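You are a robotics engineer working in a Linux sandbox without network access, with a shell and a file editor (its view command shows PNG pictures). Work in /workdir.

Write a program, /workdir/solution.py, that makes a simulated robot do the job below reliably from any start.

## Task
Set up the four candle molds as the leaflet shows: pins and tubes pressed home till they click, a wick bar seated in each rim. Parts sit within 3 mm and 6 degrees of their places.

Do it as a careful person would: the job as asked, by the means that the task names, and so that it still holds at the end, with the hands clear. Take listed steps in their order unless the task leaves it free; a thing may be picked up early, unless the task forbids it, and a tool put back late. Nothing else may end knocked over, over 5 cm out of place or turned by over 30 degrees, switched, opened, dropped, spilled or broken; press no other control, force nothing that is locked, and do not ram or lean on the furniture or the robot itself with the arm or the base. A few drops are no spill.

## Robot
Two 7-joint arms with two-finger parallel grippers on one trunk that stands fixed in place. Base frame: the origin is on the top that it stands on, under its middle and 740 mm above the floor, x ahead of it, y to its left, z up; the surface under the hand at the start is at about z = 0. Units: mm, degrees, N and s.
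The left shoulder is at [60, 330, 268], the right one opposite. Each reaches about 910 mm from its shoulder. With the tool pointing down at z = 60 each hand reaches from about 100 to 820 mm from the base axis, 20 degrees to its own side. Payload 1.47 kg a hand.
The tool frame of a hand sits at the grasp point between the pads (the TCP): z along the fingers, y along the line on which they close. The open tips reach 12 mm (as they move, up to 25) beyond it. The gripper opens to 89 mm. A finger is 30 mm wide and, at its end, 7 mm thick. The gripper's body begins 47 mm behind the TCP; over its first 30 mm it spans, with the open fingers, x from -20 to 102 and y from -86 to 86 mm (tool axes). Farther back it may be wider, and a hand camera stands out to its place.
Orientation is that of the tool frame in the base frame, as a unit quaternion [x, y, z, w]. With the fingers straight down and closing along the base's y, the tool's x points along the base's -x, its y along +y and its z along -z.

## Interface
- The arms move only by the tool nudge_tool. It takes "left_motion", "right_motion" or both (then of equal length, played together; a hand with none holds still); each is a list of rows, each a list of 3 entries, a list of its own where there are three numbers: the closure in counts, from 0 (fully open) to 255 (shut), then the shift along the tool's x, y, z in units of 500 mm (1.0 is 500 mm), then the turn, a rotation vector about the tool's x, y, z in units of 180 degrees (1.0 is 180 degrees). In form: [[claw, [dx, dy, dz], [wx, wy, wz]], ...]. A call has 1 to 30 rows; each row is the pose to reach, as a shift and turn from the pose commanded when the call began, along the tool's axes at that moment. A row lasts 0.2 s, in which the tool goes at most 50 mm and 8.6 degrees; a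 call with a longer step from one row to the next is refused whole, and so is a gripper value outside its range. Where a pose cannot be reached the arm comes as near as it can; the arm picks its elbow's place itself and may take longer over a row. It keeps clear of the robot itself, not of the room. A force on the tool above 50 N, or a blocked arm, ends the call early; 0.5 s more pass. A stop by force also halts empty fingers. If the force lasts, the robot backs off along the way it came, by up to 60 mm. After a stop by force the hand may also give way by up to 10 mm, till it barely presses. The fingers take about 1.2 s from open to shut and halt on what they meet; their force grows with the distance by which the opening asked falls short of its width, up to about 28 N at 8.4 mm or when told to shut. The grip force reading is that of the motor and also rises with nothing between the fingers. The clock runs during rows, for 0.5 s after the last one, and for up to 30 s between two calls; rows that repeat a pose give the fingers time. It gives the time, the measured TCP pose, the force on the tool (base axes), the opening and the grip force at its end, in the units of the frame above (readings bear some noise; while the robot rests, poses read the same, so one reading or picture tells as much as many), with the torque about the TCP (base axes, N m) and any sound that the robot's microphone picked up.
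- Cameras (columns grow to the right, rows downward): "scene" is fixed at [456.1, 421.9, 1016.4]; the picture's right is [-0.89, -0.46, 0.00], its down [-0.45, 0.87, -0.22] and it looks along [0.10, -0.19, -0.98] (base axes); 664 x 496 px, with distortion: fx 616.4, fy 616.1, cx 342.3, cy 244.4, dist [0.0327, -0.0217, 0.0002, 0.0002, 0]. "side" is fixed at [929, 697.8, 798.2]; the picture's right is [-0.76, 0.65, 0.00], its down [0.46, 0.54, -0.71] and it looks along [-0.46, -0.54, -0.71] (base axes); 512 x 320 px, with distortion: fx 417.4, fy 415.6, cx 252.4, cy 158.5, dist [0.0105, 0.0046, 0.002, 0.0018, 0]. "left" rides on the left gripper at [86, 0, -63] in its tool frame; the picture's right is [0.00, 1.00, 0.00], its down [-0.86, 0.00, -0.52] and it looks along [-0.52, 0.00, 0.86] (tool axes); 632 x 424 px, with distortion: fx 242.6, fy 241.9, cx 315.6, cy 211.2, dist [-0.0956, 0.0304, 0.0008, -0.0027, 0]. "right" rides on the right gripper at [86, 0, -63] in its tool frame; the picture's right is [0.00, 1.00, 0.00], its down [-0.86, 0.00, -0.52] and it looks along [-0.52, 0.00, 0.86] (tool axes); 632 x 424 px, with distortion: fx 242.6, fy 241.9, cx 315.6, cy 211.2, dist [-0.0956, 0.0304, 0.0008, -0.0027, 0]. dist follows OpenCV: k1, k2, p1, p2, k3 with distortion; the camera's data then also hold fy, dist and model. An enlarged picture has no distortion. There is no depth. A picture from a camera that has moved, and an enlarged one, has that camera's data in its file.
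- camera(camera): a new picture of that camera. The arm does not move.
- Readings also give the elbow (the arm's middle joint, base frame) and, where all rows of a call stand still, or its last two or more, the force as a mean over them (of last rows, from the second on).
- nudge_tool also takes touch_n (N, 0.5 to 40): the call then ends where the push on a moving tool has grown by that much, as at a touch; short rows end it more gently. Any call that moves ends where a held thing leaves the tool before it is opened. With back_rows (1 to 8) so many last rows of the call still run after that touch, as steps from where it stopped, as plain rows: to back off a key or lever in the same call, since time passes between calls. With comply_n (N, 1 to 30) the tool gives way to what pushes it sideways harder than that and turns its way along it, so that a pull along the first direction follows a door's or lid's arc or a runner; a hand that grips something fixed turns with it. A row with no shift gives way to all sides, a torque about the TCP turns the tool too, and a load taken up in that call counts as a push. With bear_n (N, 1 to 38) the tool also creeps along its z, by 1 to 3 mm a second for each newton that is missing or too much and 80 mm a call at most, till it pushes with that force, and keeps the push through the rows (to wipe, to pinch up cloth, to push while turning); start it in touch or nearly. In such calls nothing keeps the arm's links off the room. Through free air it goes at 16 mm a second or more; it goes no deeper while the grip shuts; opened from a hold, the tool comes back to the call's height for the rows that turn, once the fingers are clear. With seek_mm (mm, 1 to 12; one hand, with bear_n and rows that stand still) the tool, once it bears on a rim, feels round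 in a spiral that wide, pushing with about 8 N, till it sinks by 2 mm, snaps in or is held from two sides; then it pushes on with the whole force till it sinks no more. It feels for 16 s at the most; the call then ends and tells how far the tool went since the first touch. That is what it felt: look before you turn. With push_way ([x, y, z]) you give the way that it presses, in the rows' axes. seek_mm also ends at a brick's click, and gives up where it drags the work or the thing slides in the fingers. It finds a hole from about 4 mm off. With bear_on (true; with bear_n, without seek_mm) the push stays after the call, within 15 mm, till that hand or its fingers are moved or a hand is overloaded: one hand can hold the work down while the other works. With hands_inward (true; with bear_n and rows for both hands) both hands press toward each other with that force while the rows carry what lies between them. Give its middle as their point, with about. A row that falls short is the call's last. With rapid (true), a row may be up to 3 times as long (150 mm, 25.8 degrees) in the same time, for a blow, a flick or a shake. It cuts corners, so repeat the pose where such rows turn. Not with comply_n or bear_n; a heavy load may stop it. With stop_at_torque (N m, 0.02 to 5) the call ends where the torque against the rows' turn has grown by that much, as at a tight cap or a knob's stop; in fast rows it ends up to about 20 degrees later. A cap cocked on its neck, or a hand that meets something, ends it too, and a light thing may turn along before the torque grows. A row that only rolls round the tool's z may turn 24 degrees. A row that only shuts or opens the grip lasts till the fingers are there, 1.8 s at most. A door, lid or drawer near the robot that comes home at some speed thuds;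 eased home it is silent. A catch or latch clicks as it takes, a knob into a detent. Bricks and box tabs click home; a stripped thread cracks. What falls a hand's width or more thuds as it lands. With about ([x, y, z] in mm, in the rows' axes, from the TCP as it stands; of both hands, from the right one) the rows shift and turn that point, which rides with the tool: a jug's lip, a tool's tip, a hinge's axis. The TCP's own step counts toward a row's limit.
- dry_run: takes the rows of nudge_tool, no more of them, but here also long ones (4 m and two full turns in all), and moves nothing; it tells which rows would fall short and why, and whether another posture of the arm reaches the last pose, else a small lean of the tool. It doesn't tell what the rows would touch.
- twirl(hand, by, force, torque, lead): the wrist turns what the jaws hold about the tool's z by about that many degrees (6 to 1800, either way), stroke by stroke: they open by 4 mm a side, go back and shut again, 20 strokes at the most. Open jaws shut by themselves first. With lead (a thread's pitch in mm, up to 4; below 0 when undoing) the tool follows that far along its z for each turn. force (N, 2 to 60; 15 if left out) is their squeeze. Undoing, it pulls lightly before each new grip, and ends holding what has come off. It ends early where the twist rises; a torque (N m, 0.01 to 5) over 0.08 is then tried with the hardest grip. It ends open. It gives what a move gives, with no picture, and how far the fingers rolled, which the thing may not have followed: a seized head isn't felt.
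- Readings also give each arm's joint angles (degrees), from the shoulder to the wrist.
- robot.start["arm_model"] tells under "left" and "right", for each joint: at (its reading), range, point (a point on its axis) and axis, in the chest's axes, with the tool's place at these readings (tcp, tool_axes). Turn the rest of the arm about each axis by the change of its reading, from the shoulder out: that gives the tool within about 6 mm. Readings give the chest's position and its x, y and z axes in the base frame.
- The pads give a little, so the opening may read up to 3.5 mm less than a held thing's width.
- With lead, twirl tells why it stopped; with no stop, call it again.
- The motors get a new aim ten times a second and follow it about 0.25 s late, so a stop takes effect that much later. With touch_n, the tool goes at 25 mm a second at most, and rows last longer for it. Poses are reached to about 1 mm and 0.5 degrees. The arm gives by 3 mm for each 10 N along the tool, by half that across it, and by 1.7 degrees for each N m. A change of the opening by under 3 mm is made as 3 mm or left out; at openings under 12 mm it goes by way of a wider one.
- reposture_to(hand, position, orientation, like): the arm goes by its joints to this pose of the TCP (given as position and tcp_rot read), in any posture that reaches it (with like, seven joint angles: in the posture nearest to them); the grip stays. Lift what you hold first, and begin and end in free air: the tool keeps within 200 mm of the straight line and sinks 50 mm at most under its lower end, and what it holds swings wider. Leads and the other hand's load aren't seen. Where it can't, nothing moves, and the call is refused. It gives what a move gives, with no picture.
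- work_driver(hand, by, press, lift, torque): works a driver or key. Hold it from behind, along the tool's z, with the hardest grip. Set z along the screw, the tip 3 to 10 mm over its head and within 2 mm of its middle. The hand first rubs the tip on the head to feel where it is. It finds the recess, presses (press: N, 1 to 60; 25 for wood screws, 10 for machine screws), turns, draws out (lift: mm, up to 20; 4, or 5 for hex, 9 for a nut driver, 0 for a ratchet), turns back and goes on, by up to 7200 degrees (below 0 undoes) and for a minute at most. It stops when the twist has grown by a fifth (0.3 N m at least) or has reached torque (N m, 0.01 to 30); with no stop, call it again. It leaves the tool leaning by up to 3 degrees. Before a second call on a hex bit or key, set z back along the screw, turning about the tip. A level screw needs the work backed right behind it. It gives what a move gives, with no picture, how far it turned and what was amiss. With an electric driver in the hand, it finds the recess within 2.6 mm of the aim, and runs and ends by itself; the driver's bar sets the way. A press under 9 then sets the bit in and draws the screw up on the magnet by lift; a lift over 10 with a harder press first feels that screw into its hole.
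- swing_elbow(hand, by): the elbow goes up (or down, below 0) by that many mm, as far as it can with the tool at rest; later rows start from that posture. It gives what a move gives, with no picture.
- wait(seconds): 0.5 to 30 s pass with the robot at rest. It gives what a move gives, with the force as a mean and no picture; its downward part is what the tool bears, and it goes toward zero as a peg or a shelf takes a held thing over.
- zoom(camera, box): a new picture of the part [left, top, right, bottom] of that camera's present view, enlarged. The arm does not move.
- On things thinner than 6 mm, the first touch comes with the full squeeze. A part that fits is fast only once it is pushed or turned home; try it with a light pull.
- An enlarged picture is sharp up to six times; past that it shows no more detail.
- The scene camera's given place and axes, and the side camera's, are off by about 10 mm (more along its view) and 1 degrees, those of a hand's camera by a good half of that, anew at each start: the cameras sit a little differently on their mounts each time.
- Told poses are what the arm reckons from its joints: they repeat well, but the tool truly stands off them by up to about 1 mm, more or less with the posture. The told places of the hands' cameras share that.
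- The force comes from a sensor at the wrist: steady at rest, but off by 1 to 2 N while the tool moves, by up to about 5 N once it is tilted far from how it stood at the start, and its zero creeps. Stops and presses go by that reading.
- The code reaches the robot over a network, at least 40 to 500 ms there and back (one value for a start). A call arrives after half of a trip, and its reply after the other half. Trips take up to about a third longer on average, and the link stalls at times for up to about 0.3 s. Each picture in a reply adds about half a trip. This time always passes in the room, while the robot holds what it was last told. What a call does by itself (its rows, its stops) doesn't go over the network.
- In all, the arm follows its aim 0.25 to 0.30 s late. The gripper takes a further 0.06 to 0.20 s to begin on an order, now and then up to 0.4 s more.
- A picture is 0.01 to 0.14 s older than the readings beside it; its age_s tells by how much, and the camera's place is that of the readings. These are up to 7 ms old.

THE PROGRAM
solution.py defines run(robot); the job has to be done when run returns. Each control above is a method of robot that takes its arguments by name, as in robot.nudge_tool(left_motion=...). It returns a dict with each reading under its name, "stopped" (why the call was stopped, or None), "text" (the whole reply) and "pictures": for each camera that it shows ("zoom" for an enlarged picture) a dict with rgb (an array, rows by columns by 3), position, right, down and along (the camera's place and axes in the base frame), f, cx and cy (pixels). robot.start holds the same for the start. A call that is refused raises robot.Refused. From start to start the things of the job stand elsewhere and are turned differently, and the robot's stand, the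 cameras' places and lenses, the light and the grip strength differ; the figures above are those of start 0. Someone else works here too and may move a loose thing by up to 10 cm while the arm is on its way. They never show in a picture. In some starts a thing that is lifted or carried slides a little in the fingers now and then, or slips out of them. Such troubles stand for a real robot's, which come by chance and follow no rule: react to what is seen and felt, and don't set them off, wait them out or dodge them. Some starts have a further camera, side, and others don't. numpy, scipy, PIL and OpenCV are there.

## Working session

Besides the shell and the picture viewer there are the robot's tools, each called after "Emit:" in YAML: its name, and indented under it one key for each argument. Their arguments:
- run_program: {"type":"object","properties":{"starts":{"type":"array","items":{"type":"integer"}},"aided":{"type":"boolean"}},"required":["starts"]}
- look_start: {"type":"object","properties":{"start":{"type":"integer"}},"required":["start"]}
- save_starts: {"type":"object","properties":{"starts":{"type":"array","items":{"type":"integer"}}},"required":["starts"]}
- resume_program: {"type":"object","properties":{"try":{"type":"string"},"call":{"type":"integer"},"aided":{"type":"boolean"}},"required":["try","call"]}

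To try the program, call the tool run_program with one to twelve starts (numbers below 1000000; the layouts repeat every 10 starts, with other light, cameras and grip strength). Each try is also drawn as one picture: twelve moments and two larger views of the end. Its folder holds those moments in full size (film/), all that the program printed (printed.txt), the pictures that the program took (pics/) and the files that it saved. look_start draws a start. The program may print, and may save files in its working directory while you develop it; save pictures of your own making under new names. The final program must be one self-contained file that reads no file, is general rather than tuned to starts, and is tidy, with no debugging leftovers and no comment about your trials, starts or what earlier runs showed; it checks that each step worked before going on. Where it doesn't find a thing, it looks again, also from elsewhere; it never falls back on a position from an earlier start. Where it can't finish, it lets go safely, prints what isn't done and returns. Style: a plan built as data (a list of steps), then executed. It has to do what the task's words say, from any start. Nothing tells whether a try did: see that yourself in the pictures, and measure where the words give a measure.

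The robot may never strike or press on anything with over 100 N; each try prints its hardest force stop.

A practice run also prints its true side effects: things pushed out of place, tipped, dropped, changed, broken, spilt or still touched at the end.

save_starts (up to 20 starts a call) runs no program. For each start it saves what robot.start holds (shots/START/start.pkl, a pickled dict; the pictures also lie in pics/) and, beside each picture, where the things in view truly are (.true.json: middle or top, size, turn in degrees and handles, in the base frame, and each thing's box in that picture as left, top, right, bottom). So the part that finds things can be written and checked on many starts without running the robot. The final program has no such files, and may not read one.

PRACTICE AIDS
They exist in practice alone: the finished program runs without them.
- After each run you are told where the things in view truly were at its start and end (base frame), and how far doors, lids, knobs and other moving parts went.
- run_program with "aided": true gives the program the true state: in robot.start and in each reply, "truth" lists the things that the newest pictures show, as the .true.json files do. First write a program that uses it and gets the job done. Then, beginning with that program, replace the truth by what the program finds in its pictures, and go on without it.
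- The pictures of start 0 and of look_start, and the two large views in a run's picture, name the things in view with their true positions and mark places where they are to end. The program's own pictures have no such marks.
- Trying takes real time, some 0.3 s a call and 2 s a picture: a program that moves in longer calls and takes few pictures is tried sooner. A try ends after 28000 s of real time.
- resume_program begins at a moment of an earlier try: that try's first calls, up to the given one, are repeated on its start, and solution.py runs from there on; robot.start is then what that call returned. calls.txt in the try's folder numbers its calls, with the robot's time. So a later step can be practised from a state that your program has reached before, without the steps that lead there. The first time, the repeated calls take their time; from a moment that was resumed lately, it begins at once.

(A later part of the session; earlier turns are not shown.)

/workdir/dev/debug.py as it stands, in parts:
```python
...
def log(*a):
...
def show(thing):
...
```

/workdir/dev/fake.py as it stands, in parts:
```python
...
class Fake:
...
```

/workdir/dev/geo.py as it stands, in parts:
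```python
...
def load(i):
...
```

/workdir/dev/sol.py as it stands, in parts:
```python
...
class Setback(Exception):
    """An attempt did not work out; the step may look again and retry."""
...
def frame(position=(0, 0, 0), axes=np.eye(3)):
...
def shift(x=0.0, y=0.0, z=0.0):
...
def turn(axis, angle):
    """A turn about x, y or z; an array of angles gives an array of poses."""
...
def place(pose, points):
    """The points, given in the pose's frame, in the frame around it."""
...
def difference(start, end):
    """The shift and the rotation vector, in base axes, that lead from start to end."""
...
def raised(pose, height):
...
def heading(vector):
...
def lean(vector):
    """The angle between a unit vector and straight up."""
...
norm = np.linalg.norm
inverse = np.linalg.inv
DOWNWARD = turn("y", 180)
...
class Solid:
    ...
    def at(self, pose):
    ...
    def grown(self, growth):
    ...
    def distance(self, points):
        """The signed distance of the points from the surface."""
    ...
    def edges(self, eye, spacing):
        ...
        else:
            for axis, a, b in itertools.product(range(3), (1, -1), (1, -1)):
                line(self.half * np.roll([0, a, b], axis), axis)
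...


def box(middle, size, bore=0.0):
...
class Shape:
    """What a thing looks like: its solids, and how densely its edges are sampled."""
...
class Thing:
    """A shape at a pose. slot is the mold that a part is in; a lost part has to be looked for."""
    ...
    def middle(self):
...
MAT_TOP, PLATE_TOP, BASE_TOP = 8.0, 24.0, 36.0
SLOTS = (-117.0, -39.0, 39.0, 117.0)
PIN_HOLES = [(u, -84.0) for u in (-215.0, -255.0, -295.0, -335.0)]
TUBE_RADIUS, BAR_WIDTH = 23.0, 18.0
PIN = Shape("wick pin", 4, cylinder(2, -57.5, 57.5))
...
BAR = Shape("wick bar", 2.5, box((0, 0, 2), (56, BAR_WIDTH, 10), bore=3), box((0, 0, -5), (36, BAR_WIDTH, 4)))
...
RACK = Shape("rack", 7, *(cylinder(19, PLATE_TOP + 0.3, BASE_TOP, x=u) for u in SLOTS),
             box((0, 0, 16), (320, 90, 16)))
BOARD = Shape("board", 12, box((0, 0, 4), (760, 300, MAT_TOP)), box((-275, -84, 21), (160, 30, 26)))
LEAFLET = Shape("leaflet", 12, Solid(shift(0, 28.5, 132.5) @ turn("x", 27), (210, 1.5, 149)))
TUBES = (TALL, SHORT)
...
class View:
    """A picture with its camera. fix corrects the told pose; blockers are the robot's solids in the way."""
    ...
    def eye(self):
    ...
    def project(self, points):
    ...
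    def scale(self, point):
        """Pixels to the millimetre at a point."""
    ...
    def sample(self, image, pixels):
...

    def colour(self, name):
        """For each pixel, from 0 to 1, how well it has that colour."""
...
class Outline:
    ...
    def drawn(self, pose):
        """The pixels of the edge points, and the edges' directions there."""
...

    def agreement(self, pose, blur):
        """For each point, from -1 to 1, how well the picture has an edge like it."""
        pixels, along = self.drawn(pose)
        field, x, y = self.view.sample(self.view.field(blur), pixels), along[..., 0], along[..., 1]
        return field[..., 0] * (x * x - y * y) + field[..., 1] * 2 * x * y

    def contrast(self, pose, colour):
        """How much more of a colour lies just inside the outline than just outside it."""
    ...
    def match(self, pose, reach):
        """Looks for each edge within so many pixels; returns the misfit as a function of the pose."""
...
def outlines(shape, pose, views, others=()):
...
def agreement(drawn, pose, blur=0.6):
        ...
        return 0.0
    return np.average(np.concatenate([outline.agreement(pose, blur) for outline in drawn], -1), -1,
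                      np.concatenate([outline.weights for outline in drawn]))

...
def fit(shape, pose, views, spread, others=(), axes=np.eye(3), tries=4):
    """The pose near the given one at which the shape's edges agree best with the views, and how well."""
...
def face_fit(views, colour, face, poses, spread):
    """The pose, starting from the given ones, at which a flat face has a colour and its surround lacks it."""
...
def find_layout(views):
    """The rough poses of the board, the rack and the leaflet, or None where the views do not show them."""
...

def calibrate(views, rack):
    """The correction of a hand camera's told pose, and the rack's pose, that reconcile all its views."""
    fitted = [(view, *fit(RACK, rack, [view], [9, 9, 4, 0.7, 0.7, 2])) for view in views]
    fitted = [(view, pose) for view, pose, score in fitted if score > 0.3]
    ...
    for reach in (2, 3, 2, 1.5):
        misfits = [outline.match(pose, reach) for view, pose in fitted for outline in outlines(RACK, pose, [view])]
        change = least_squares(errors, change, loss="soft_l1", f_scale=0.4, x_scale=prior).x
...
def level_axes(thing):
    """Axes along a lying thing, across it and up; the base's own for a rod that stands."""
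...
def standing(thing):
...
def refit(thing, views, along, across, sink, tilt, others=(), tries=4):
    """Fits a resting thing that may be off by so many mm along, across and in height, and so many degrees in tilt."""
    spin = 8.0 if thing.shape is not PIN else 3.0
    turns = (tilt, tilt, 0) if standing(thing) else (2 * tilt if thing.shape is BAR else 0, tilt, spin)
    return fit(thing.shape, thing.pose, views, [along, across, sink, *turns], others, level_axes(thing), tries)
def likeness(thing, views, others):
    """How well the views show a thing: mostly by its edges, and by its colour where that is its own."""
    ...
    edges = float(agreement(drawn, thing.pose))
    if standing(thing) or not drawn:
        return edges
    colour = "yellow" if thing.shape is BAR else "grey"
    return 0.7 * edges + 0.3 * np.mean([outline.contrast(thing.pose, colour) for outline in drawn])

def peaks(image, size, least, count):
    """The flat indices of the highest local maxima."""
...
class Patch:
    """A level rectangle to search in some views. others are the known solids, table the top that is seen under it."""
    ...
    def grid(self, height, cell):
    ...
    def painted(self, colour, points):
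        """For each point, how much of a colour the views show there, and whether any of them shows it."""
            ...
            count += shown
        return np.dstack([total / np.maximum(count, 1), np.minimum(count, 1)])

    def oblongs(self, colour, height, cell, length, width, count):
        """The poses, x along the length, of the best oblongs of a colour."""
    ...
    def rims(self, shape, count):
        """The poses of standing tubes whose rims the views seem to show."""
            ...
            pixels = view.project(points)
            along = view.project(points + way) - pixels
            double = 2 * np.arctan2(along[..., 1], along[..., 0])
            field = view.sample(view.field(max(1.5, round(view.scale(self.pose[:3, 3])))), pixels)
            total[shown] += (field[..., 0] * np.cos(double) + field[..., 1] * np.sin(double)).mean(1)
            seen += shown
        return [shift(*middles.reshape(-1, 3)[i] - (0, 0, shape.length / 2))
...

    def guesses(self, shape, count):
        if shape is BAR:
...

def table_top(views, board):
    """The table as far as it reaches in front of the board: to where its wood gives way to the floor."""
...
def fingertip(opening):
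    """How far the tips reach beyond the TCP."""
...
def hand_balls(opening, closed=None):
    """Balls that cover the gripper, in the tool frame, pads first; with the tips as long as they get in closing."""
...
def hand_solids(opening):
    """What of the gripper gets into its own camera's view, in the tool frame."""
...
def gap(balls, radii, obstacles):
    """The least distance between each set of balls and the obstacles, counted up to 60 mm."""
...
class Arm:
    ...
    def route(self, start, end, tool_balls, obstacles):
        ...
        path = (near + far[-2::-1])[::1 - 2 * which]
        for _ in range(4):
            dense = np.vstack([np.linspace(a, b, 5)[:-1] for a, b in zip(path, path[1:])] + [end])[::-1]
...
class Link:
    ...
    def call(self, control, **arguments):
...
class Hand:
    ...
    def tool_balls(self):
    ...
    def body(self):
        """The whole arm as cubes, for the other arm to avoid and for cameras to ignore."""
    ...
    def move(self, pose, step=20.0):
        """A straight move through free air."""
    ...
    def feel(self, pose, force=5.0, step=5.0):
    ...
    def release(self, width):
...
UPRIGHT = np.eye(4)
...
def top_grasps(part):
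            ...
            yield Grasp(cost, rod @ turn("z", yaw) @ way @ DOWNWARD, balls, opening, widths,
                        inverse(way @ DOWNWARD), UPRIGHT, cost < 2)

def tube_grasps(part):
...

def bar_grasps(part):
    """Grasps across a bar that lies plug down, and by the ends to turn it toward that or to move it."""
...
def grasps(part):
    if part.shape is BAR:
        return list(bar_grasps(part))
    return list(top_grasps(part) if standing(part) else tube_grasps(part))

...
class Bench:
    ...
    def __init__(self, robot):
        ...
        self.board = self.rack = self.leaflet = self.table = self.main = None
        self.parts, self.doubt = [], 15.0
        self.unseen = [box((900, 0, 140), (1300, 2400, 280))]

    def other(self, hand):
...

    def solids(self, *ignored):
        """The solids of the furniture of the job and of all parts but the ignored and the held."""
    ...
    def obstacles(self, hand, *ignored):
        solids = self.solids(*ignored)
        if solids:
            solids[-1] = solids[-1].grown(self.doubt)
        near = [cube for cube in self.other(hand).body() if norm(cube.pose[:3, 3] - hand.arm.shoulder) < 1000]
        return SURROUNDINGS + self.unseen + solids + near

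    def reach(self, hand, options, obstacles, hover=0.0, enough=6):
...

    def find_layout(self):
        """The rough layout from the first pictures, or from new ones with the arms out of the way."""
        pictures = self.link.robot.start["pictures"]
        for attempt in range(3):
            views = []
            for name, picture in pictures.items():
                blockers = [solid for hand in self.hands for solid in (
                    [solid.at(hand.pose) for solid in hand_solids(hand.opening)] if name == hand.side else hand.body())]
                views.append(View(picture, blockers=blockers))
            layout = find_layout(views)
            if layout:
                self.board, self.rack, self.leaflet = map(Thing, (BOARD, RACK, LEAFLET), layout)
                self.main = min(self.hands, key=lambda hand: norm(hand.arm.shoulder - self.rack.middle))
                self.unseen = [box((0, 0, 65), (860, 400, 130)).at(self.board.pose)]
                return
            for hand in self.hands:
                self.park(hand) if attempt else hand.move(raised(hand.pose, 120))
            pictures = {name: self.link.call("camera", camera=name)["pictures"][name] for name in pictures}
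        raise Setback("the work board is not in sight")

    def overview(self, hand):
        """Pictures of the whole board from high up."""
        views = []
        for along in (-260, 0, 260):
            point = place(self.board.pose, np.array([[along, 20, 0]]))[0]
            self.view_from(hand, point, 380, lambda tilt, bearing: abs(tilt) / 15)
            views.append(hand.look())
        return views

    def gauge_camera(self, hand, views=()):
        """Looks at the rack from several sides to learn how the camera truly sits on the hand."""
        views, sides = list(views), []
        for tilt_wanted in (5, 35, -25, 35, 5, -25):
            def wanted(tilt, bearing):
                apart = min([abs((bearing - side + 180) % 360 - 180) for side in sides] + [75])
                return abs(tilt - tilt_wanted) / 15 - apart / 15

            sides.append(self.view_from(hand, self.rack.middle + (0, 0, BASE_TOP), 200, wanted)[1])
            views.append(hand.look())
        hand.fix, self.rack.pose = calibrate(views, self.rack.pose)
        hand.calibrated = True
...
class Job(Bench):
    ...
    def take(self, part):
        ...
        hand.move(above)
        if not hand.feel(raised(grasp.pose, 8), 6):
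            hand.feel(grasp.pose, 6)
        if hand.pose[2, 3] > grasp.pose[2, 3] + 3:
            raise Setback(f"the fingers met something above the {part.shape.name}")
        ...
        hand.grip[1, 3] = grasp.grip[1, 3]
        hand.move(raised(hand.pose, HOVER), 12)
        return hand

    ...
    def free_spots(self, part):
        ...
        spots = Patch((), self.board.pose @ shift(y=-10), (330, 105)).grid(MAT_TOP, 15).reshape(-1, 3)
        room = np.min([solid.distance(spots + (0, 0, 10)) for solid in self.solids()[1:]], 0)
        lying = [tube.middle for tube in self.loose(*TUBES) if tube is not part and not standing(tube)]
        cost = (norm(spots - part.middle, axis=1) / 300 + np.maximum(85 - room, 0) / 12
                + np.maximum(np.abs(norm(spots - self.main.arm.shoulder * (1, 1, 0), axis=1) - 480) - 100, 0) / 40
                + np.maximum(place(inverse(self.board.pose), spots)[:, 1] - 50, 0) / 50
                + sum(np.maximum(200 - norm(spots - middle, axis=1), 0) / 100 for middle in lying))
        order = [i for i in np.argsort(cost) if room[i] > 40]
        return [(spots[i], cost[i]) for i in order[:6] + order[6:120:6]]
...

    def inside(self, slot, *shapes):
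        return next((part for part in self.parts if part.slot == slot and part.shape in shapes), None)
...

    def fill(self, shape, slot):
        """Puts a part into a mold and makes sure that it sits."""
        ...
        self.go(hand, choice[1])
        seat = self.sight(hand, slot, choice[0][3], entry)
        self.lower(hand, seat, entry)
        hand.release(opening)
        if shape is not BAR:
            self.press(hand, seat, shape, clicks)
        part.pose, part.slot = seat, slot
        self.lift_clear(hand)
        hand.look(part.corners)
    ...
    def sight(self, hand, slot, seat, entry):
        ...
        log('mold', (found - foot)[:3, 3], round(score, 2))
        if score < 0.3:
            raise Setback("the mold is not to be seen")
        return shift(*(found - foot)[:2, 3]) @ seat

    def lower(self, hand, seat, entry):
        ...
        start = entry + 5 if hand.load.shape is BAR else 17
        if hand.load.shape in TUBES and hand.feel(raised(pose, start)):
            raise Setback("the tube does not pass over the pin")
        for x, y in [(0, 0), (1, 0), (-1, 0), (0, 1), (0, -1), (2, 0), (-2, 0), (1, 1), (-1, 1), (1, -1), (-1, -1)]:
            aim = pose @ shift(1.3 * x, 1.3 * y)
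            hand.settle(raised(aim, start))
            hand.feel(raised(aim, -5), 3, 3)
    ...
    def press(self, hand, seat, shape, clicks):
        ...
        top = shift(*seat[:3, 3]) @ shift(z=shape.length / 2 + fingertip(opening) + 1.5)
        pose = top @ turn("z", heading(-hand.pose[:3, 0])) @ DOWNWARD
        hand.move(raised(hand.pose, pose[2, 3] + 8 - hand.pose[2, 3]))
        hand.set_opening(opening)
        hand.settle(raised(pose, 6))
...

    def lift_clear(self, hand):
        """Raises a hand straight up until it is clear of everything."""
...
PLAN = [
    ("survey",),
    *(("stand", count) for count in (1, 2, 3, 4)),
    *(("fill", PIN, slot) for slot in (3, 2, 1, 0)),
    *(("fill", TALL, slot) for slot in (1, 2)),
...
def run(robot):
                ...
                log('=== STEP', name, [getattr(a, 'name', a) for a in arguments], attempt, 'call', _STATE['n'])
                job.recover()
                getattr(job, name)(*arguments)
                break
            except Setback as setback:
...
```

```bash
cd /workdir && python3 - <<'EOF'
import re
for l in open('runs/018_start0/log.txt'):
    m=re.search(r'F \[(.*?)\]',l)
    n=re.match(r'  \. (\d+)',l)
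    if m and n:
        F=[float(x) for x in m.group(1).split(',')]; n=int(n.group(1))
        if sum(x*x for x in F)**.5>4.5 or 286<=n<=296 or 350<=n<=363: print(l[:170].rstrip())
EOF
ls runs/018_start0 runs/018_start0/film; head -5 runs/018_start0/calls.txt; cd dev; python3 - <<'EOF'
from tv import *
S=shots('018_start0')
for k in (23,24,25,40,41,42,53,54): print(k,[(x['centre'],x['yaw'],x['tilt']) for x in S[k]['truth'] if 'pin' in x['name']])
sheet([S[k]['picture']['rgb'] for k in (11,12,13,23,24,25)],3,500)
EOF
```

```text
  . 288 repos l  [335.2, 42.1, 147.1] F [1.4, 0.6, -0.6] w 0.0 dq 3 [ 19  12  36 117 -17  77 109]
  . 289 repos l  [336.6, 69.7, 137.4] F [1.1, 0.9, -0.1] w 0.0 dq 2 [ 13  11  34 120  -8  76  67]
  . 290 repos l  [339.8, 91.2, 131.0] F [0.7, 1.0, 0.2] w 0.0 dq 0 [  7  10  31 123   2  75  26]
  . 291 repos l  [347.2, 106.3, 129.9] F [1.7, -4.1, 0.7] w 0.0 dq 2 [  1   8  29 125  11  73 -15]
  . 292 repos l  [358.9, 121.8, 129.7] F [-0.4, -4.4, 0.6] w 0.0 dq 3 [ -6   7  27 128  21  72 -56]
  . 293 repos l  [378.8, 141.6, 132.9] F [-0.2, 0.6, 0.7] w 0.0 dq 3 [-12   6  25 130  30  70 -97]
  . 294 repos l  [403.0, 163.9, 139.0] F [-0.5, 0.1, 0.4] w 0.0 dq 3 [ -18    5   23  133   40   69 -138]
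  . 350 repos l  [386.0, 229.7, 130.8] F [1.0, 0.8, 0.0] w 0.0 dq 2 [-25  15  47 120 -12  84 -23]
  . 351 repos l  [368.9, 209.2, 130.2] F [1.4, 1.1, -0.8] w 0.0 dq 5 [-18  11  49 125 -17  82  20]
  . 352 repos l  [352.6, 191.9, 131.6] F [1.7, 0.8, -1.0] w 0.0 dq 3 [-12   7  51 129 -22  80  62]
  . 353 repos l  [337.5, 175.5, 134.6] F [1.9, 0.5, -1.6] w 0.0 dq 3 [ -5   3  52 134 -27  78 105]
  . 354 repos l  [323.2, 160.1, 137.6] F [2.1, 0.3, -2.0] w 0.0 dq 2 [  1  -1  54 138 -32  76 147]
  . 357 repos l  [388.9, 82.7, 134.0] F [-3.4, 1.6, -0.3] w 0.0 dq 0 [ -2  12  48 122 -23  69 105]
  . 358 repos l  [500.0, 46.7, 147.9] F [0.3, 0.5, 0.4] w 0.0 dq 1 [ -8  24  44 106 -14  61  62]
  . 359 repos l  [636.0, 76.2, 159.9] F [-0.4, 0.0, 0.4] w 0.0 dq 1 [-13  37  40  90  -6  54  19]
  . 360 repos l  [765.7, 177.3, 158.6] F [-0.3, -0.5, 0.0] w 0.0 dq 1 [-18  49  36  74   3  47 -23]
  . 361 repos l  [856.0, 334.1, 138.3] F [-0.2, -0.9, -0.7] w 0.0 dq 0 [-24  62  32  58  12  40 -66]
runs/018_start0:
calls.txt
film
film.png
log.txt
pics
printed.txt
shots.pkl
solution.py

runs/018_start0/film:
00_0s.png
01_26s.png
02_48s.png
03_97s.png
04_123s.png
05_155s.png
06_194s.png
07_241s.png
08_298s.png
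09_410s.png
10_509s.png
11_620s.png
1 1.6 s reposture_to
2 3.2 s reposture_to
3 5.0 s reposture_to
4 6.7 s reposture_to
5 8.4 s reposture_to
23 [([335.0, 118.0, 66.0], 180.0, 1), ([295.0, 118.0, 66.0], 180.0, 1), ([255.0, 118.0, 66.0], 180.0, 1), ([215.0, 118.0, 66.0], 180.0, 1)]
24 [([333.0, 119.0, 66.0], 168.0, 3), ([295.0, 118.0, 66.0], 180.0, 1), ([255.0, 118.0, 66.0], 180.0, 1), ([215.0, 118.0, 66.0], 180.0, 1)]
25 [([333.0, 119.0, 66.0], 168.0, 3), ([295.0, 118.0, 66.0], 180.0, 1), ([255.0, 118.0, 66.0], 180.0, 1), ([215.0, 118.0, 66.0], 180.0, 1)]
40 [([333.0, 119.0, 66.0], 168.0, 3), ([295.0, 118.0, 66.0], 180.0, 1), ([255.0, 118.0, 66.0], 180.0, 1), ([215.0, 118.0, 66.0], 180.0, 1)]
41 [([337.0, 131.0, 65.0], -162.0, 4), ([295.0, 132.0, 66.0], 179.0, 2), ([256.0, 133.0, 66.0], 179.0, 3), ([215.0, 133.0, 66.0], 179.0, 3)]
42 [([337.0, 131.0, 65.0], -162.0, 4), ([295.0, 132.0, 66.0], 179.0, 2), ([256.0, 133.0, 66.0], 179.0, 3), ([215.0, 133.0, 66.0], 179.0, 3)]
53 [([337.0, 131.0, 65.0], -162.0, 4), ([295.0, 132.0, 66.0], 179.0, 2), ([256.0, 133.0, 66.0], 179.0, 3), ([215.0, 133.0, 66.0], 179.0, 3)]
54 [([402.0, 58.0, 65.0], -157.0, 4), ([361.0, 55.0, 66.0], -175.0, 1), ([321.0, 51.0, 66.0], -175.0, 2), ([282.0, 48.0, 66.0], -175.0, 2)]
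```

View /workdir/dev/a.png

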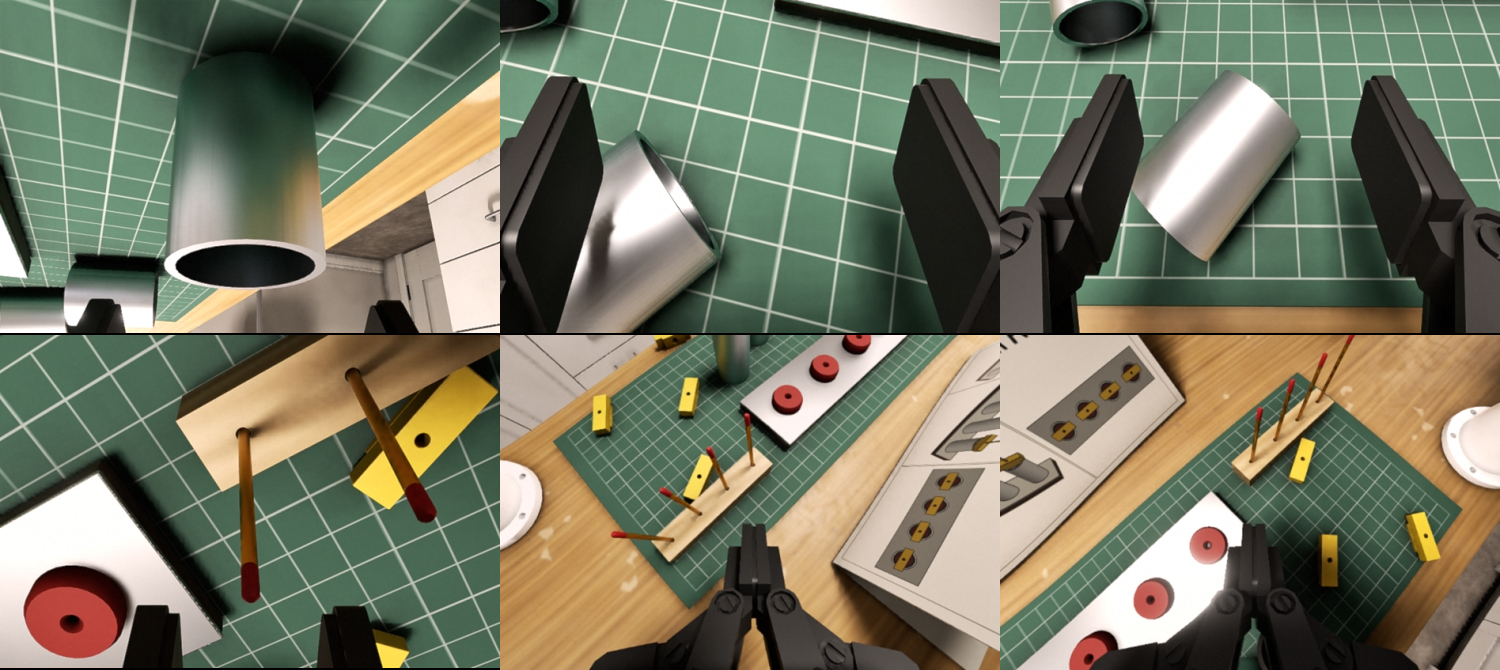

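```bash
cd /workdir/dev
python3 - <<'EOF'
f=open('src/25_finding.py').read()
f=f.replace('''def calibrate(views, rack):''','''def calibrate(views, shape, rack):''').replace("fit(RACK, rack, [view]","fit(shape, rack, [view]").replace("outlines(RACK, pose, [view])","outlines(shape, pose, [view])")
f=f.replace("return np.dstack([total / np.maximum(count, 1), np.minimum(count, 1)])","return np.stack([total / np.maximum(count, 1), np.minimum(count, 1)], -1)")
f=f.replace('''    colour = "yellow" if thing.shape is BAR else "grey"
''','''    colour = "yellow" if thing.shape is BAR else "grey"
''').replace("    if standing(thing) or not drawn:\n","    if standing(thing) or thing.shape is PIN or not drawn:\n")
f=f[:f.index("    def guesses(self, shape, count):")]+'''    def rods(self, count):
        """The poses of fallen pins: from each small red spot, the way in which the views show a brass rod."""
        points = np.stack([self.grid(height, 2) for height in range(2, 60, 8)])
        red = self.painted("red", points)[..., 0]
        spots = ndimage.gaussian_filter(red, (0, 1, 1)) - ndimage.gaussian_filter(red, (0, 5, 5))
        ways = (turn("z", np.arange(0, 360, 1.5))[:, None] @ turn("y", np.arange(55, 126, 2.5))).reshape(-1, 4, 4)
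        for head in points.reshape(-1, 3)[peaks(spots, 9, 0.2, count)]:
            poses = frame(head) @ ways @ shift(z=4.5 - PIN.length / 2)
            poses = poses[poses[:, 2, 3] - poses[:, 2, 2] * PIN.length / 2 > -2]
            shaft, merit = place(poses, np.outer(np.linspace(-55, 45, 21), (0, 0, 1))), 0
            for view in self.views:
                pixels = view.project(shaft)
                along = pixels[:, -1:] - pixels[:, :1]
                merit = merit + (view.edginess(pixels, along, 1.5) * view.sample(view.colour("wood"), pixels)).mean(1)
            yield poses[merit.argmax()]

    def guesses(self, shape, count, heights):
        if shape is PIN:
            return list(self.rods(count + 3))
        if shape is BAR:
            spots = [spot for height in heights for spot in self.oblongs("yellow", height + 8, 2, 56, BAR_WIDTH, count)]
            return [spot @ shift(z=-2) @ turn("x", roll) for spot in spots for roll in (0, 90, -90, 180)]
        spots = [spot for height in heights for spot in self.oblongs("grey", height + 24, 3, shape.length, 46, count)]
        return [spot @ shift(z=-2) @ turn("y", 90) for spot in spots] + self.rims(shape, min(count, 4))

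    def fitted(self, thing):
        """Fits a guess to the nearest views and returns its likeness."""
        near = sorted(self.views, key=lambda view: -view.scale(thing.middle))
        near = [outline.view for outline in outlines(thing.shape, thing.pose, near, self.others)][:4]
        if standing(thing):
            plays = [(2.5, 2.5, 0.5, 1.5) if thing.shape is PIN else (4, 4, 1.5, 0.5)]
        else:
            plays = [(10, 5, 3, 6) if thing.shape in TUBES else (3, 3, 3, 6), (2, 2, 1.5, 3)]
        for play in plays:
            thing.pose, score = refit(thing, near, *play, self.others, 3)
            if score < 0.2:
                return 0.0
        return likeness(thing, near, self.others)

    def detect(self, shapes, count, hints=(), heights=(MAT_TOP,)):
        """Things of those shapes that rest at about those heights or as hinted, with their likeness, best first."""
        things = [*hints, *(Thing(shape, pose) for shape in shapes for pose in self.guesses(shape, count, heights))]
        kept, taken = [], [solid for solid in self.others if solid.half[0] > 3]
        for thing, score in sorted([(thing, self.fitted(thing)) for thing in things], key=lambda item: -item[1]):
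            if score > 0.25 and all(solid.distance(thing.middle) > (12 if thing.shape in TUBES else 0) for solid in taken):
                kept.append((thing, score))
                taken += [solid.grown(5 * (thing.shape not in TUBES)) for solid in thing.solids]
        return kept


'''+f[f.index("def table_top"):]
f=f.replace('''            along = view.project(points + way) - pixels
            double = 2 * np.arctan2(along[..., 1], along[..., 0])
            field = view.sample(view.field(max(1.5, round(view.scale(self.pose[:3, 3])))), pixels)
            total[shown] += (field[..., 0] * np.cos(double) + field[..., 1] * np.sin(double)).mean(1)
''','''            blur = max(1.5, round(view.scale(self.pose[:3, 3])))
            total[shown] += view.edginess(pixels, view.project(points + way) - pixels, blur).mean(1)
''')
f=f.replace("turns = (tilt, tilt, 0) if standing(thing) else (2 * tilt if thing.shape is BAR else 0, tilt, spin)","turns = (tilt, tilt, 0) if standing(thing) else (2 * tilt if thing.shape is BAR else 0, min(tilt, spin), spin)")
open('src/25_finding.py','w').write(f)

v=open('src/20_vision.py').read()
v=v.replace('''    def colour(self, name):''','''    def edginess(self, pixels, along, blur):
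        """From -1 to 1, how well the picture has edges that run along the given directions at the pixels."""
        field, x, y = self.sample(self.field(blur), pixels), along[..., 0], along[..., 1]
        return (field[..., 0] * (x * x - y * y) + field[..., 1] * 2 * x * y) / (x * x + y * y + 1e-9)

    def colour(self, name):''')
v=v.replace('''    def agreement(self, pose, blur):
        """For each point, from -1 to 1, how well the picture has an edge like it."""
        pixels, along = self.drawn(pose)
        field, x, y = self.view.sample(self.view.field(blur), pixels), along[..., 0], along[..., 1]
        return field[..., 0] * (x * x - y * y) + field[..., 1] * 2 * x * y

''','')
v=v.replace('''    return np.average(np.concatenate([outline.agreement(pose, blur) for outline in drawn], -1), -1,
                      np.concatenate([outline.weights for outline in drawn]))''','''    edges = [outline.view.edginess(*outline.drawn(pose), blur) for outline in drawn]
    return np.average(np.concatenate(edges, -1), -1, np.concatenate([outline.weights for outline in drawn]))''')
open('src/20_vision.py','w').write(v)

g=open('src/45_grasps.py').read()
g=g.replace('''inverse(way @ DOWNWARD), UPRIGHT, cost < 2)''','''inverse(way @ DOWNWARD), turn("y", -55 * (part.shape is PIN)), cost < 2)''')
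g=g.replace('''def bar_grasps(part):''','''def pin_grasps(part):
    """Grasps across a fallen pin, with the camera on the side of its head."""
    level = frame(part.middle, level_axes(part))
    for offset, beyond, opening in itertools.product((32, 15, 45, 0, -15), (8, 4, 0, -1.5), (18, 11)):
        pose = level @ shift(offset, 0, fingertip(opening) - beyond) @ turn("x", 180)
        yield Grasp(abs(offset - 32) / 20 - beyond / 10 + (opening < 15) / 2, pose, hand_balls(opening), opening,
                    (2.5, 6), inverse(pose) @ part.pose, turn("y", 90) @ inverse(turn("y", 90)) @ frame(axes=part.pose[:3, :3]), True)


def bar_grasps(part):''').replace('turn("y", 90) @ inverse(turn("y", 90)) @ ','')
g=g.replace('''    if part.shape is BAR:
        return list(bar_grasps(part))
    return list(top_grasps(part) if standing(part) else tube_grasps(part))''','''    return list((top_grasps if standing(part) else {PIN: pin_grasps, BAR: bar_grasps}.get(part.shape, tube_grasps))(part))''')
open('src/45_grasps.py','w').write(g)

h=open('src/40_hand.py').read()
open('src/40_hand.py','w').write(h)

b=open('src/50_bench.py').read()
b=b.replace('''        self.parts, self.doubt = [], 15.0
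        self.unseen = [box((900, 0, 140), (1300, 2400, 280))]
''','''        self.parts = [Thing(shape, np.eye(4), lost=True) for shape in (PIN,) * 4 + TUBES * 2 + (BAR,) * 4]
        self.charted, self.unseen = False, [box((900, 0, 140), (1300, 2400, 280))]
''')
b=b.replace('''        if solids:
            solids[-1] = solids[-1].grown(self.doubt)
''','''        if solids:
            solids[-1] = solids[-1].grown(5 if self.charted else 15)
        if solids and (self.lost() or not self.charted):
            solids.append(box((0, 0, 70), (860, 400, 140)).at(self.board.pose))
''')
b=b.replace('''    def solids(self, *ignored):''','''    def lost(self, *shapes):
        return [part for part in self.parts if part.lost and (part.shape in shapes or not shapes)]

    def inside(self, slot, *shapes):
        return next((part for part in self.parts if part.slot == slot and part.shape in shapes), None)

    def seat(self, shape, slot):
        """Where a part of a shape belongs in a mold."""
        height = self.inside(slot, *TUBES).shape.length + 3 if shape is BAR else shape.length / 2
        return self.rack.pose @ shift(SLOTS[slot], 0, PLATE_TOP + height)

    def solids(self, *ignored):''')
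b=b[:b.index("    def find_layout(self):")]+'''    def find_layout(self):
        """The rough layout from the first pictures, or from new ones with the arms out of the way."""
        pictures = self.link.robot.start["pictures"]
        for attempt in range(2 if self.board else 0, 3):
            if attempt:
                for hand in self.hands:
                    self.park(hand) if attempt > 1 else hand.move(raised(hand.pose, 120))
                pictures = {name: self.link.call("camera", camera=name)["pictures"][name] for name in pictures}
            views = []
            for name, picture in pictures.items():
                blockers = [solid for hand in self.hands for solid in (
                    [solid.at(hand.pose) for solid in hand_solids(hand.opening)] if name == hand.side else hand.body())]
                views.append(View(picture, blockers=blockers))
            layout = find_layout(views)
            if layout:
                self.board, self.rack, self.leaflet = map(Thing, (BOARD, RACK, LEAFLET), layout)
                self.main = self.main or min(self.hands, key=lambda hand: norm(hand.arm.shoulder - self.rack.middle))
                self.unseen = []
                return
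        raise Setback("the work board is not in sight")

    def overview(self):
        """Pictures of the whole board from high up."""
        views = []
        for along in (-260, 0, 260):
            self.view_from(self.main, (self.board.pose @ shift(along, 20))[:3, 3], 380, lambda tilt, _: abs(tilt) / 15)
            views.append(self.main.look())
        return views

    def views_of(self, hand, point, distance, tilts):
        """Pictures of a point, at about those tilts and each from another side."""
        views, sides = [], []
        for tilt_wanted in tilts:
            def wanted(tilt, bearing):
                apart = min([abs((bearing - side + 180) % 360 - 180) for side in sides] + [75])
                return abs(tilt - tilt_wanted) / 15 - apart / 15

            sides.append(self.view_from(hand, point, distance, wanted)[1])
            views.append(hand.look())
        return views

    def gauge_camera(self, hand, views=()):
        """Looks at the rack from several sides to learn where it is and how the camera truly sits on the hand."""
        views = [*views, *self.views_of(hand, self.rack.middle + (0, 0, BASE_TOP), 200, (5, 35, -25, 35, 5, -25))]
        seated = [part for part in self.parts if part.slot is not None]
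        built = Shape("rack", RACK.spacing, *RACK.solids, *(
            solid.at(inverse(self.rack.pose) @ self.seat(part.shape, part.slot))
            for part in seated for solid in part.shape.solids))
        hand.fix, self.rack.pose = calibrate(views, built, self.rack.pose)
        hand.calibrated = True
        for part in seated:
            part.pose = self.seat(part.shape, part.slot)
        return views

    def survey(self):
        """Finds the board, the rack, the leaflet and the parts."""
        self.charted = False
        self.find_layout()
        views = self.gauge_camera(self.main, self.overview())
        board, rack, leaflet = self.board, self.rack, self.leaflet
        board.pose, _ = fit(BOARD, rack.pose @ shift(y=50), views, [6, 6, 0, 0, 0, 1.5], rack.solids + leaflet.solids)
        rough, _ = face_fit(views, "grey", LEAFLET.solids[0], [leaflet.pose] * 8, [15, 15, 0, 0, 0, 3])
        leaflet.pose, _ = fit(LEAFLET, rough, views, [5, 5, 0, 0, 0, 1])
        self.table, self.charted = self.table or table_top(views, board.pose), True
        for part in self.parts:
            if part.slot is None and all(part is not hand.load for hand in self.hands):
                part.pose, part.lost = board.pose, True
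        self.claim(views, board.pose, (480, 240), False)
        log(show(board), show(rack), show(leaflet), self.main.side, 'fix', difference(np.eye(4), self.main.fix).round(2).tolist())

    def berths(self, family):
        """The holes and molds in which parts of a family may rest without being seated."""
        if PIN in family:
            poses = [self.board.pose @ shift(u, v, MAT_TOP + PIN.length / 2) for u, v in PIN_HOLES]
            poses += [self.seat(PIN, slot) for slot in range(4) if not self.inside(slot, PIN)]
            known = [part.middle for part in self.parts if part.shape is PIN and not part.lost]
            return [Thing(PIN, pose) for pose in poses if all(norm(pose[:3, 3] - middle) > 15 for middle in known)]
        below = TUBES if BAR in family else (PIN,)
        slots = [slot for slot in range(4) if self.inside(slot, *below) and not self.inside(slot, *family)]
        ways = [turn("z", yaw) for yaw in range(0, 180, 20)] if BAR in family else [shift(z=1), shift(z=12)]
        return [Thing(shape, self.seat(shape, slot) @ way) for shape in family for slot in slots for way in ways]

    def claim(self, views, area, half, fallen):
        """Takes what the views show in a rectangle for the parts that are lost, which may have fallen on others."""
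        for family in ((PIN,), TUBES, (BAR,)):
            lost = self.lost(*family)
            if lost:
                patch = Patch(views, area, half, self.solids(), self.table)
                found = patch.detect(family if fallen or PIN not in family else (), len(lost) + 3, self.berths(family),
                                     (MAT_TOP, PLATE_TOP + 4)[:1 + fallen])
                for part, (thing, score) in zip(lost, found):
                    log('claim', show(thing), round(score, 2))
                    if score > LIKELY:
                        part.shape, part.pose, part.lost = thing.shape, thing.pose, False

    def search(self):
        """Looks for the lost parts: where they were last, then all over the table."""
        spots = [part.pose for part in self.lost()]
        spots += [self.board.pose @ shift(u, v) for v in (70, -130) for u in (0, 200, -200, 380, -380)]
        for spot in spots:
            if self.lost():
                views = self.views_of(self.main, np.r_[spot[:2, 3], MAT_TOP], 280, (10, 30))
                self.claim(views, shift(*spot[:2, 3]), (190, 190), True)
        if self.lost():
            raise Setback(f"a {self.lost()[0].shape.name} is nowhere to be seen")

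    def locate(self, hand, part):
        """Takes a close look at a part from where the hand is."""
        patch = Patch([hand.look(part.corners, 25)], shift(*part.middle[:2]), (70, 70), self.solids(part), self.table)
        family = {PIN: (), BAR: (BAR,)}.get(part.shape, TUBES)
        for thing, score in patch.detect(family, 2, [Thing(part.shape, part.pose)]):
            log('locate', show(thing), round(score, 2), 'moved', thing.middle - part.middle)
            if score > LIKELY and norm(thing.middle - part.middle) < 45:
                part.shape, part.pose = thing.shape, thing.pose
                return
        part.lost = True
        raise Setback(f"the {part.shape.name} is not where it was")
'''
open('src/50_bench.py','w').write(b)

j=open('src/60_job.py').read()
j=j[:j.index("    def inside(self, slot")]+j[j.index("    def fill(self, shape, slot):"):]
j=j.replace('''        if not hand.feel(raised(grasp.pose, 8), 6):
            hand.feel(grasp.pose, 6)
''','''        if not hand.feel(raised(grasp.pose, 8), 4):
            hand.feel(raised(grasp.pose, -5 if part.shape is PIN and not standing(part) else 0), 3, 3)
''')
j=j.replace('''        hand.move(raised(hand.pose, HOVER), 12)
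        return hand''','''        hand.move(raised(hand.pose, max(HOVER, self.way_up(hand))), 12)
        return hand''')
j=j.replace('''        room = np.min([solid.distance(spots + (0, 0, 10)) for solid in self.solids()[1:]], 0)
''','''        room, headroom = (np.min([solid.distance(spots + (0, 0, height)) for solid in self.solids()[1:]], 0)
                          for height in (5, 60))
''').replace("np.maximum(85 - room, 0) / 12\n","np.maximum(np.maximum(50 - room, 62 - headroom), 0) / 10\n").replace("room[i] > 40]","room[i] > 36]")
j=j.replace("np.maximum(place(inverse(self.board.pose), spots)[:, 1] - 50, 0) / 50","np.maximum(place(inverse(self.board.pose), spots)[:, 1] - 40, 0) / 40")
j=j.replace('''        seat = self.sight(hand, slot, choice[0][3], entry)
        self.lower(hand, seat, entry)
        hand.release(opening)
''','''        seat = self.sight(hand, slot, choice[0][3], entry) if lean(-hand.pose[:3, 2]) < 45 else choice[0][3]
        self.lower(hand, seat, entry)
        hand.release(opening)
        part.pose = seat
''').replace("        part.pose, part.slot = seat, slot\n","        part.slot = slot\n")
j=j.replace('''        if score < 0.3:
            raise Setback("the mold is not to be seen")''','''        if score < 0.3:
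            self.charted = False
            raise Setback("the mold is not where it was")''')
j=j.replace('''            aim = pose @ shift(1.3 * x, 1.3 * y)
''','''            aim = frame(stride * (x * np.cross(pose[:3, 1], (0, 0, -1)) + y * pose[:3, 1])) @ pose
''').replace('''        if hand.load.shape in TUBES and hand.feel''','''        stride = 3.0 if hand.load.shape is PIN else 1.3
        if hand.load.shape in TUBES and hand.feel''')
j=j.replace('''        pose = top @ turn("z", heading(-hand.pose[:3, 0])) @ DOWNWARD
        hand.move(raised(hand.pose, pose[2, 3] + 8 - hand.pose[2, 3]))
''','''        if lean(-hand.pose[:3, 2]) > 12:
            self.lift_clear(hand)
            options = [(0, raised(top, 8) @ turn("z", yaw) @ DOWNWARD, hand.tool_balls()) for yaw in range(0, 360, 30)]
            choice = self.reach(hand, options, self.obstacles(hand), 25, 12)
            if not choice:
                raise Setback(f"no room to press the {shape.name}")
            self.go(hand, choice[1])
        pose = top @ turn("z", heading(-hand.pose[:3, 0])) @ DOWNWARD
        hand.move(raised(hand.pose, pose[2, 3] + 8 - hand.pose[2, 3]))
''')
j=j[:j.index("    def lift_clear(self, hand):")]+'''    def way_up(self, hand):
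        """How far a hand has to rise to be clear of everything."""
        balls, obstacles = hand.tool_balls(), [solid for solid in self.obstacles(hand) if solid.top < 200]
        return next((height for height in range(0, 190, 10)
                     if gap(place(raised(hand.pose, height), balls[:, :3]), balls[:, 3], obstacles) > 15), 0)

    def lift_clear(self, hand):
        height = self.way_up(hand)
        if height:
            hand.move(raised(hand.pose, height), 15)

    def recover(self):
        """Gets the hands clear and finds again whatever is not where it was."""
        for hand in self.hands:
            self.lift_clear(hand)
        if not self.charted:
            self.survey()
        self.search()
'''
open('src/60_job.py','w').write(j)
r=open('src/90_run.py').read()
r=r.replace('''                job.recover()
                getattr(job, name)(*arguments)
''','''                if attempt:
                    job.recover()
                getattr(job, name)(*arguments)
''').replace('''    ("survey",),
''','''    ("survey",),
    ("search",),
''').replace("range(3)","range(4)")
open('src/90_run.py','w').write(r)
EOF
sh build.sh; cat > t8.py <<'EOF'
from tv import *
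import sol
sol.log=print; sol.show=lambda t:f"{t.shape.name} {t.middle} t{lean(t.pose[:3,2]):.1f}"
from fake import Fake
S=shots('018_start0'); f=Fake(0); b=Job(f); b.find_layout(); b.rack.pose=shift(550.2,151.4,0)@turn('z',-.2); b.board.pose=b.rack.pose@shift(y=50)
V=[view_of(s,S[10]['fix']) for s in S[:9]]
t0=time.time(); b.claim(V,b.board.pose,(480,240),False); print(time.time()-t0)
b.parts[0].lost=True; t0=time.time()
V=[view_of(s) for s in S[24:26]]; b.claim(V,shift(335,118),(190,190),True); print(time.time()-t0)
p=Patch(V,shift(335,118),(190,190),b.solids()); print([(t.middle,round(s,2)) for t,s in p.detect((PIN,),4)])
EOF
python3 t8.py
```

```text
claim wick pin [294.8 119.1  65.5] t0.9 0.77
claim wick pin [334.2 118.6  65.4] t1.3 0.72
claim wick pin [255.2 119.6  65.5] t0.9 0.69
claim wick pin [215.7 120.   65.5] t0.8 0.6
claim short tube [487.8 286.7  31.8] t89.6 0.78
claim tall tube [825.  185.9  32.1] t90.2 0.68
claim short tube [708.4 256.8  31. ] t89.6 0.67
claim tall tube [833.   57.6  31.9] t89.3 0.58
claim wick bar [281.8 155.7  13.1] t3.8 0.82
claim wick bar [350.3 258.   13.4] t3.9 0.81
claim wick bar [246.6 326.1  13.8] t2.7 0.76
claim wick bar [410.7 374.4   8.3] t86.0 0.71
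12.919153213500977
claim wick pin [295.2 118.9  65.5] t0.7 0.6
2.090183734893799
[(array([193.2, 142.2,  32.8]), 0.41), (array([304.6,  96.5,  37.5]), 0.4), (array([315.5, 105.7,  62.2]), 0.35), (array([353.5, 141. ,  43.4]), 0.26)]
```

Emit:
run_program:
  starts: [10,3]
  aided: true

```text
start 10: the program ran to its end; ended at 725 s after 449 calls; force stops 0; side effects: none; picture: runs/019_start10/film.png
truly, at the start (base frame, mm): wick bar middle [351.0, 257.0, 15.0], turned 41.0 degrees; wick bar middle [247.0, 325.0, 15.0], turned 56.0 degrees; wick bar middle [410.0, 373.0, 9.0], turned -16.0 degrees; wick bar middle [283.0, 155.0, 15.0], turned -154.0 degrees; wick pin middle [335.0, 118.0, 66.0], turned -180.0 degrees; short mold tube middle [487.0, 287.0, 31.0], turned 107.0 degrees; wick pin middle [295.0, 118.0, 66.0], turned -180.0 degrees; tall mold tube middle [833.0, 58.0, 31.0], turned -90.0 degrees; wick pin middle [255.0, 118.0, 66.0], turned -180.0 degrees; tall mold tube middle [825.0, 187.0, 31.0], turned 20.0 degrees; wick pin middle [215.0, 118.0, 66.0], turned -180.0 degrees; short mold tube middle [708.0, 258.0, 31.0], turned -167.0 degrees; candle mold leaflet middle [544.0, -103.0, 133.0], turned -174.0 degrees; mold rack middle [550.0, 152.0, 22.0], turned -180.0 degrees; work board middle [550.0, 202.0, 17.0], turned -180.0 degrees
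truly, at the end (base frame, mm): wick bar middle [351.0, 257.0, 15.0], turned 41.0 degrees; wick bar middle [247.0, 325.0, 15.0], turned 56.0 degrees; wick bar middle [410.0, 373.0, 9.0], turned -16.0 degrees; wick bar middle [283.0, 155.0, 15.0], turned -154.0 degrees; wick pin middle [667.0, 152.0, 82.0], turned -171.0 degrees; short mold tube middle [489.0, 252.0, 38.0], turned 110.0 degrees; wick pin middle [589.0, 152.0, 82.0], turned -175.0 degrees; tall mold tube middle [512.0, 152.0, 69.0], turned -50.0 degrees; wick pin middle [511.0, 152.0, 82.0], turned -174.0 degrees; tall mold tube middle [669.0, 253.0, 53.0], turned 9.0 degrees; wick pin middle [433.0, 152.0, 82.0], turned 174.0 degrees; short mold tube middle [579.0, 252.0, 38.0], turned -90.0 degrees; mold rack middle [550.0, 152.0, 22.0], turned -180.0 degrees; work board middle [550.0, 202.0, 17.0], turned -180.0 degrees; candle mold leaflet middle [544.0, -103.0, 133.0], turned -174.0 degrees
not done: fill

start 3: the program ran to its end; ended at 824 s after 545 calls; force stops 0; side effects: none; picture: runs/019_start3/film.png
truly, at the start (base frame, mm): wick bar middle [433.0, -262.0, 15.0], turned 133.0 degrees; wick bar middle [385.0, -98.0, 15.0], turned 132.0 degrees; wick bar middle [344.0, -196.0, 15.0], turned 157.0 degrees; wick bar middle [641.0, -151.0, 15.0], turned -88.0 degrees; wick pin middle [391.0, -153.0, 66.0], turned 135.0 degrees; short mold tube middle [816.0, -424.0, 31.0], turned -35.0 degrees; wick pin middle [363.0, -125.0, 66.0], turned 135.0 degrees; tall mold tube middle [919.0, -318.0, 28.0], turned -70.0 degrees; wick pin middle [335.0, -97.0, 66.0], turned 135.0 degrees; tall mold tube middle [718.0, -551.0, 31.0], turned 178.0 degrees; wick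 pin middle [306.0, -68.0, 66.0], turned 135.0 degrees; short mold tube middle [832.0, -265.0, 31.0], turned 149.0 degrees; candle mold leaflet middle [408.0, -528.0, 133.0], turned 146.0 degrees; work board middle [602.0, -246.0, 17.0], turned 135.0 degrees; mold rack middle [567.0, -282.0, 22.0], turned 135.0 degrees
truly, at the end (base frame, mm): wick bar middle [434.0, -262.0, 15.0], turned 133.0 degrees; wick bar middle [386.0, -98.0, 15.0], turned 132.0 degrees; wick bar middle [345.0, -196.0, 15.0], turned 157.0 degrees; wick bar middle [641.0, -151.0, 15.0], turned -88.0 degrees; wick pin middle [650.0, -364.0, 82.0], turned 135.0 degrees; short mold tube middle [485.0, -199.0, 54.0], turned -65.0 degrees; wick pin middle [595.0, -309.0, 82.0], turned 135.0 degrees; tall mold tube middle [595.0, -309.0, 69.0], turned -163.0 degrees; wick pin middle [540.0, -254.0, 82.0], turned 134.0 degrees; tall mold tube middle [540.0, -254.0, 69.0], turned -145.0 degrees; wick pin middle [485.0, -198.0, 82.0], turned 134.0 degrees; short mold tube middle [416.0, -10.0, 38.0], turned 150.0 degrees; mold rack middle [568.0, -281.0, 22.0], turned 135.0 degrees; work board middle [603.0, -246.0, 17.0], turned 135.0 degrees; candle mold leaflet middle [408.0, -528.0, 133.0], turned 146.0 degrees
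not done: fill
```

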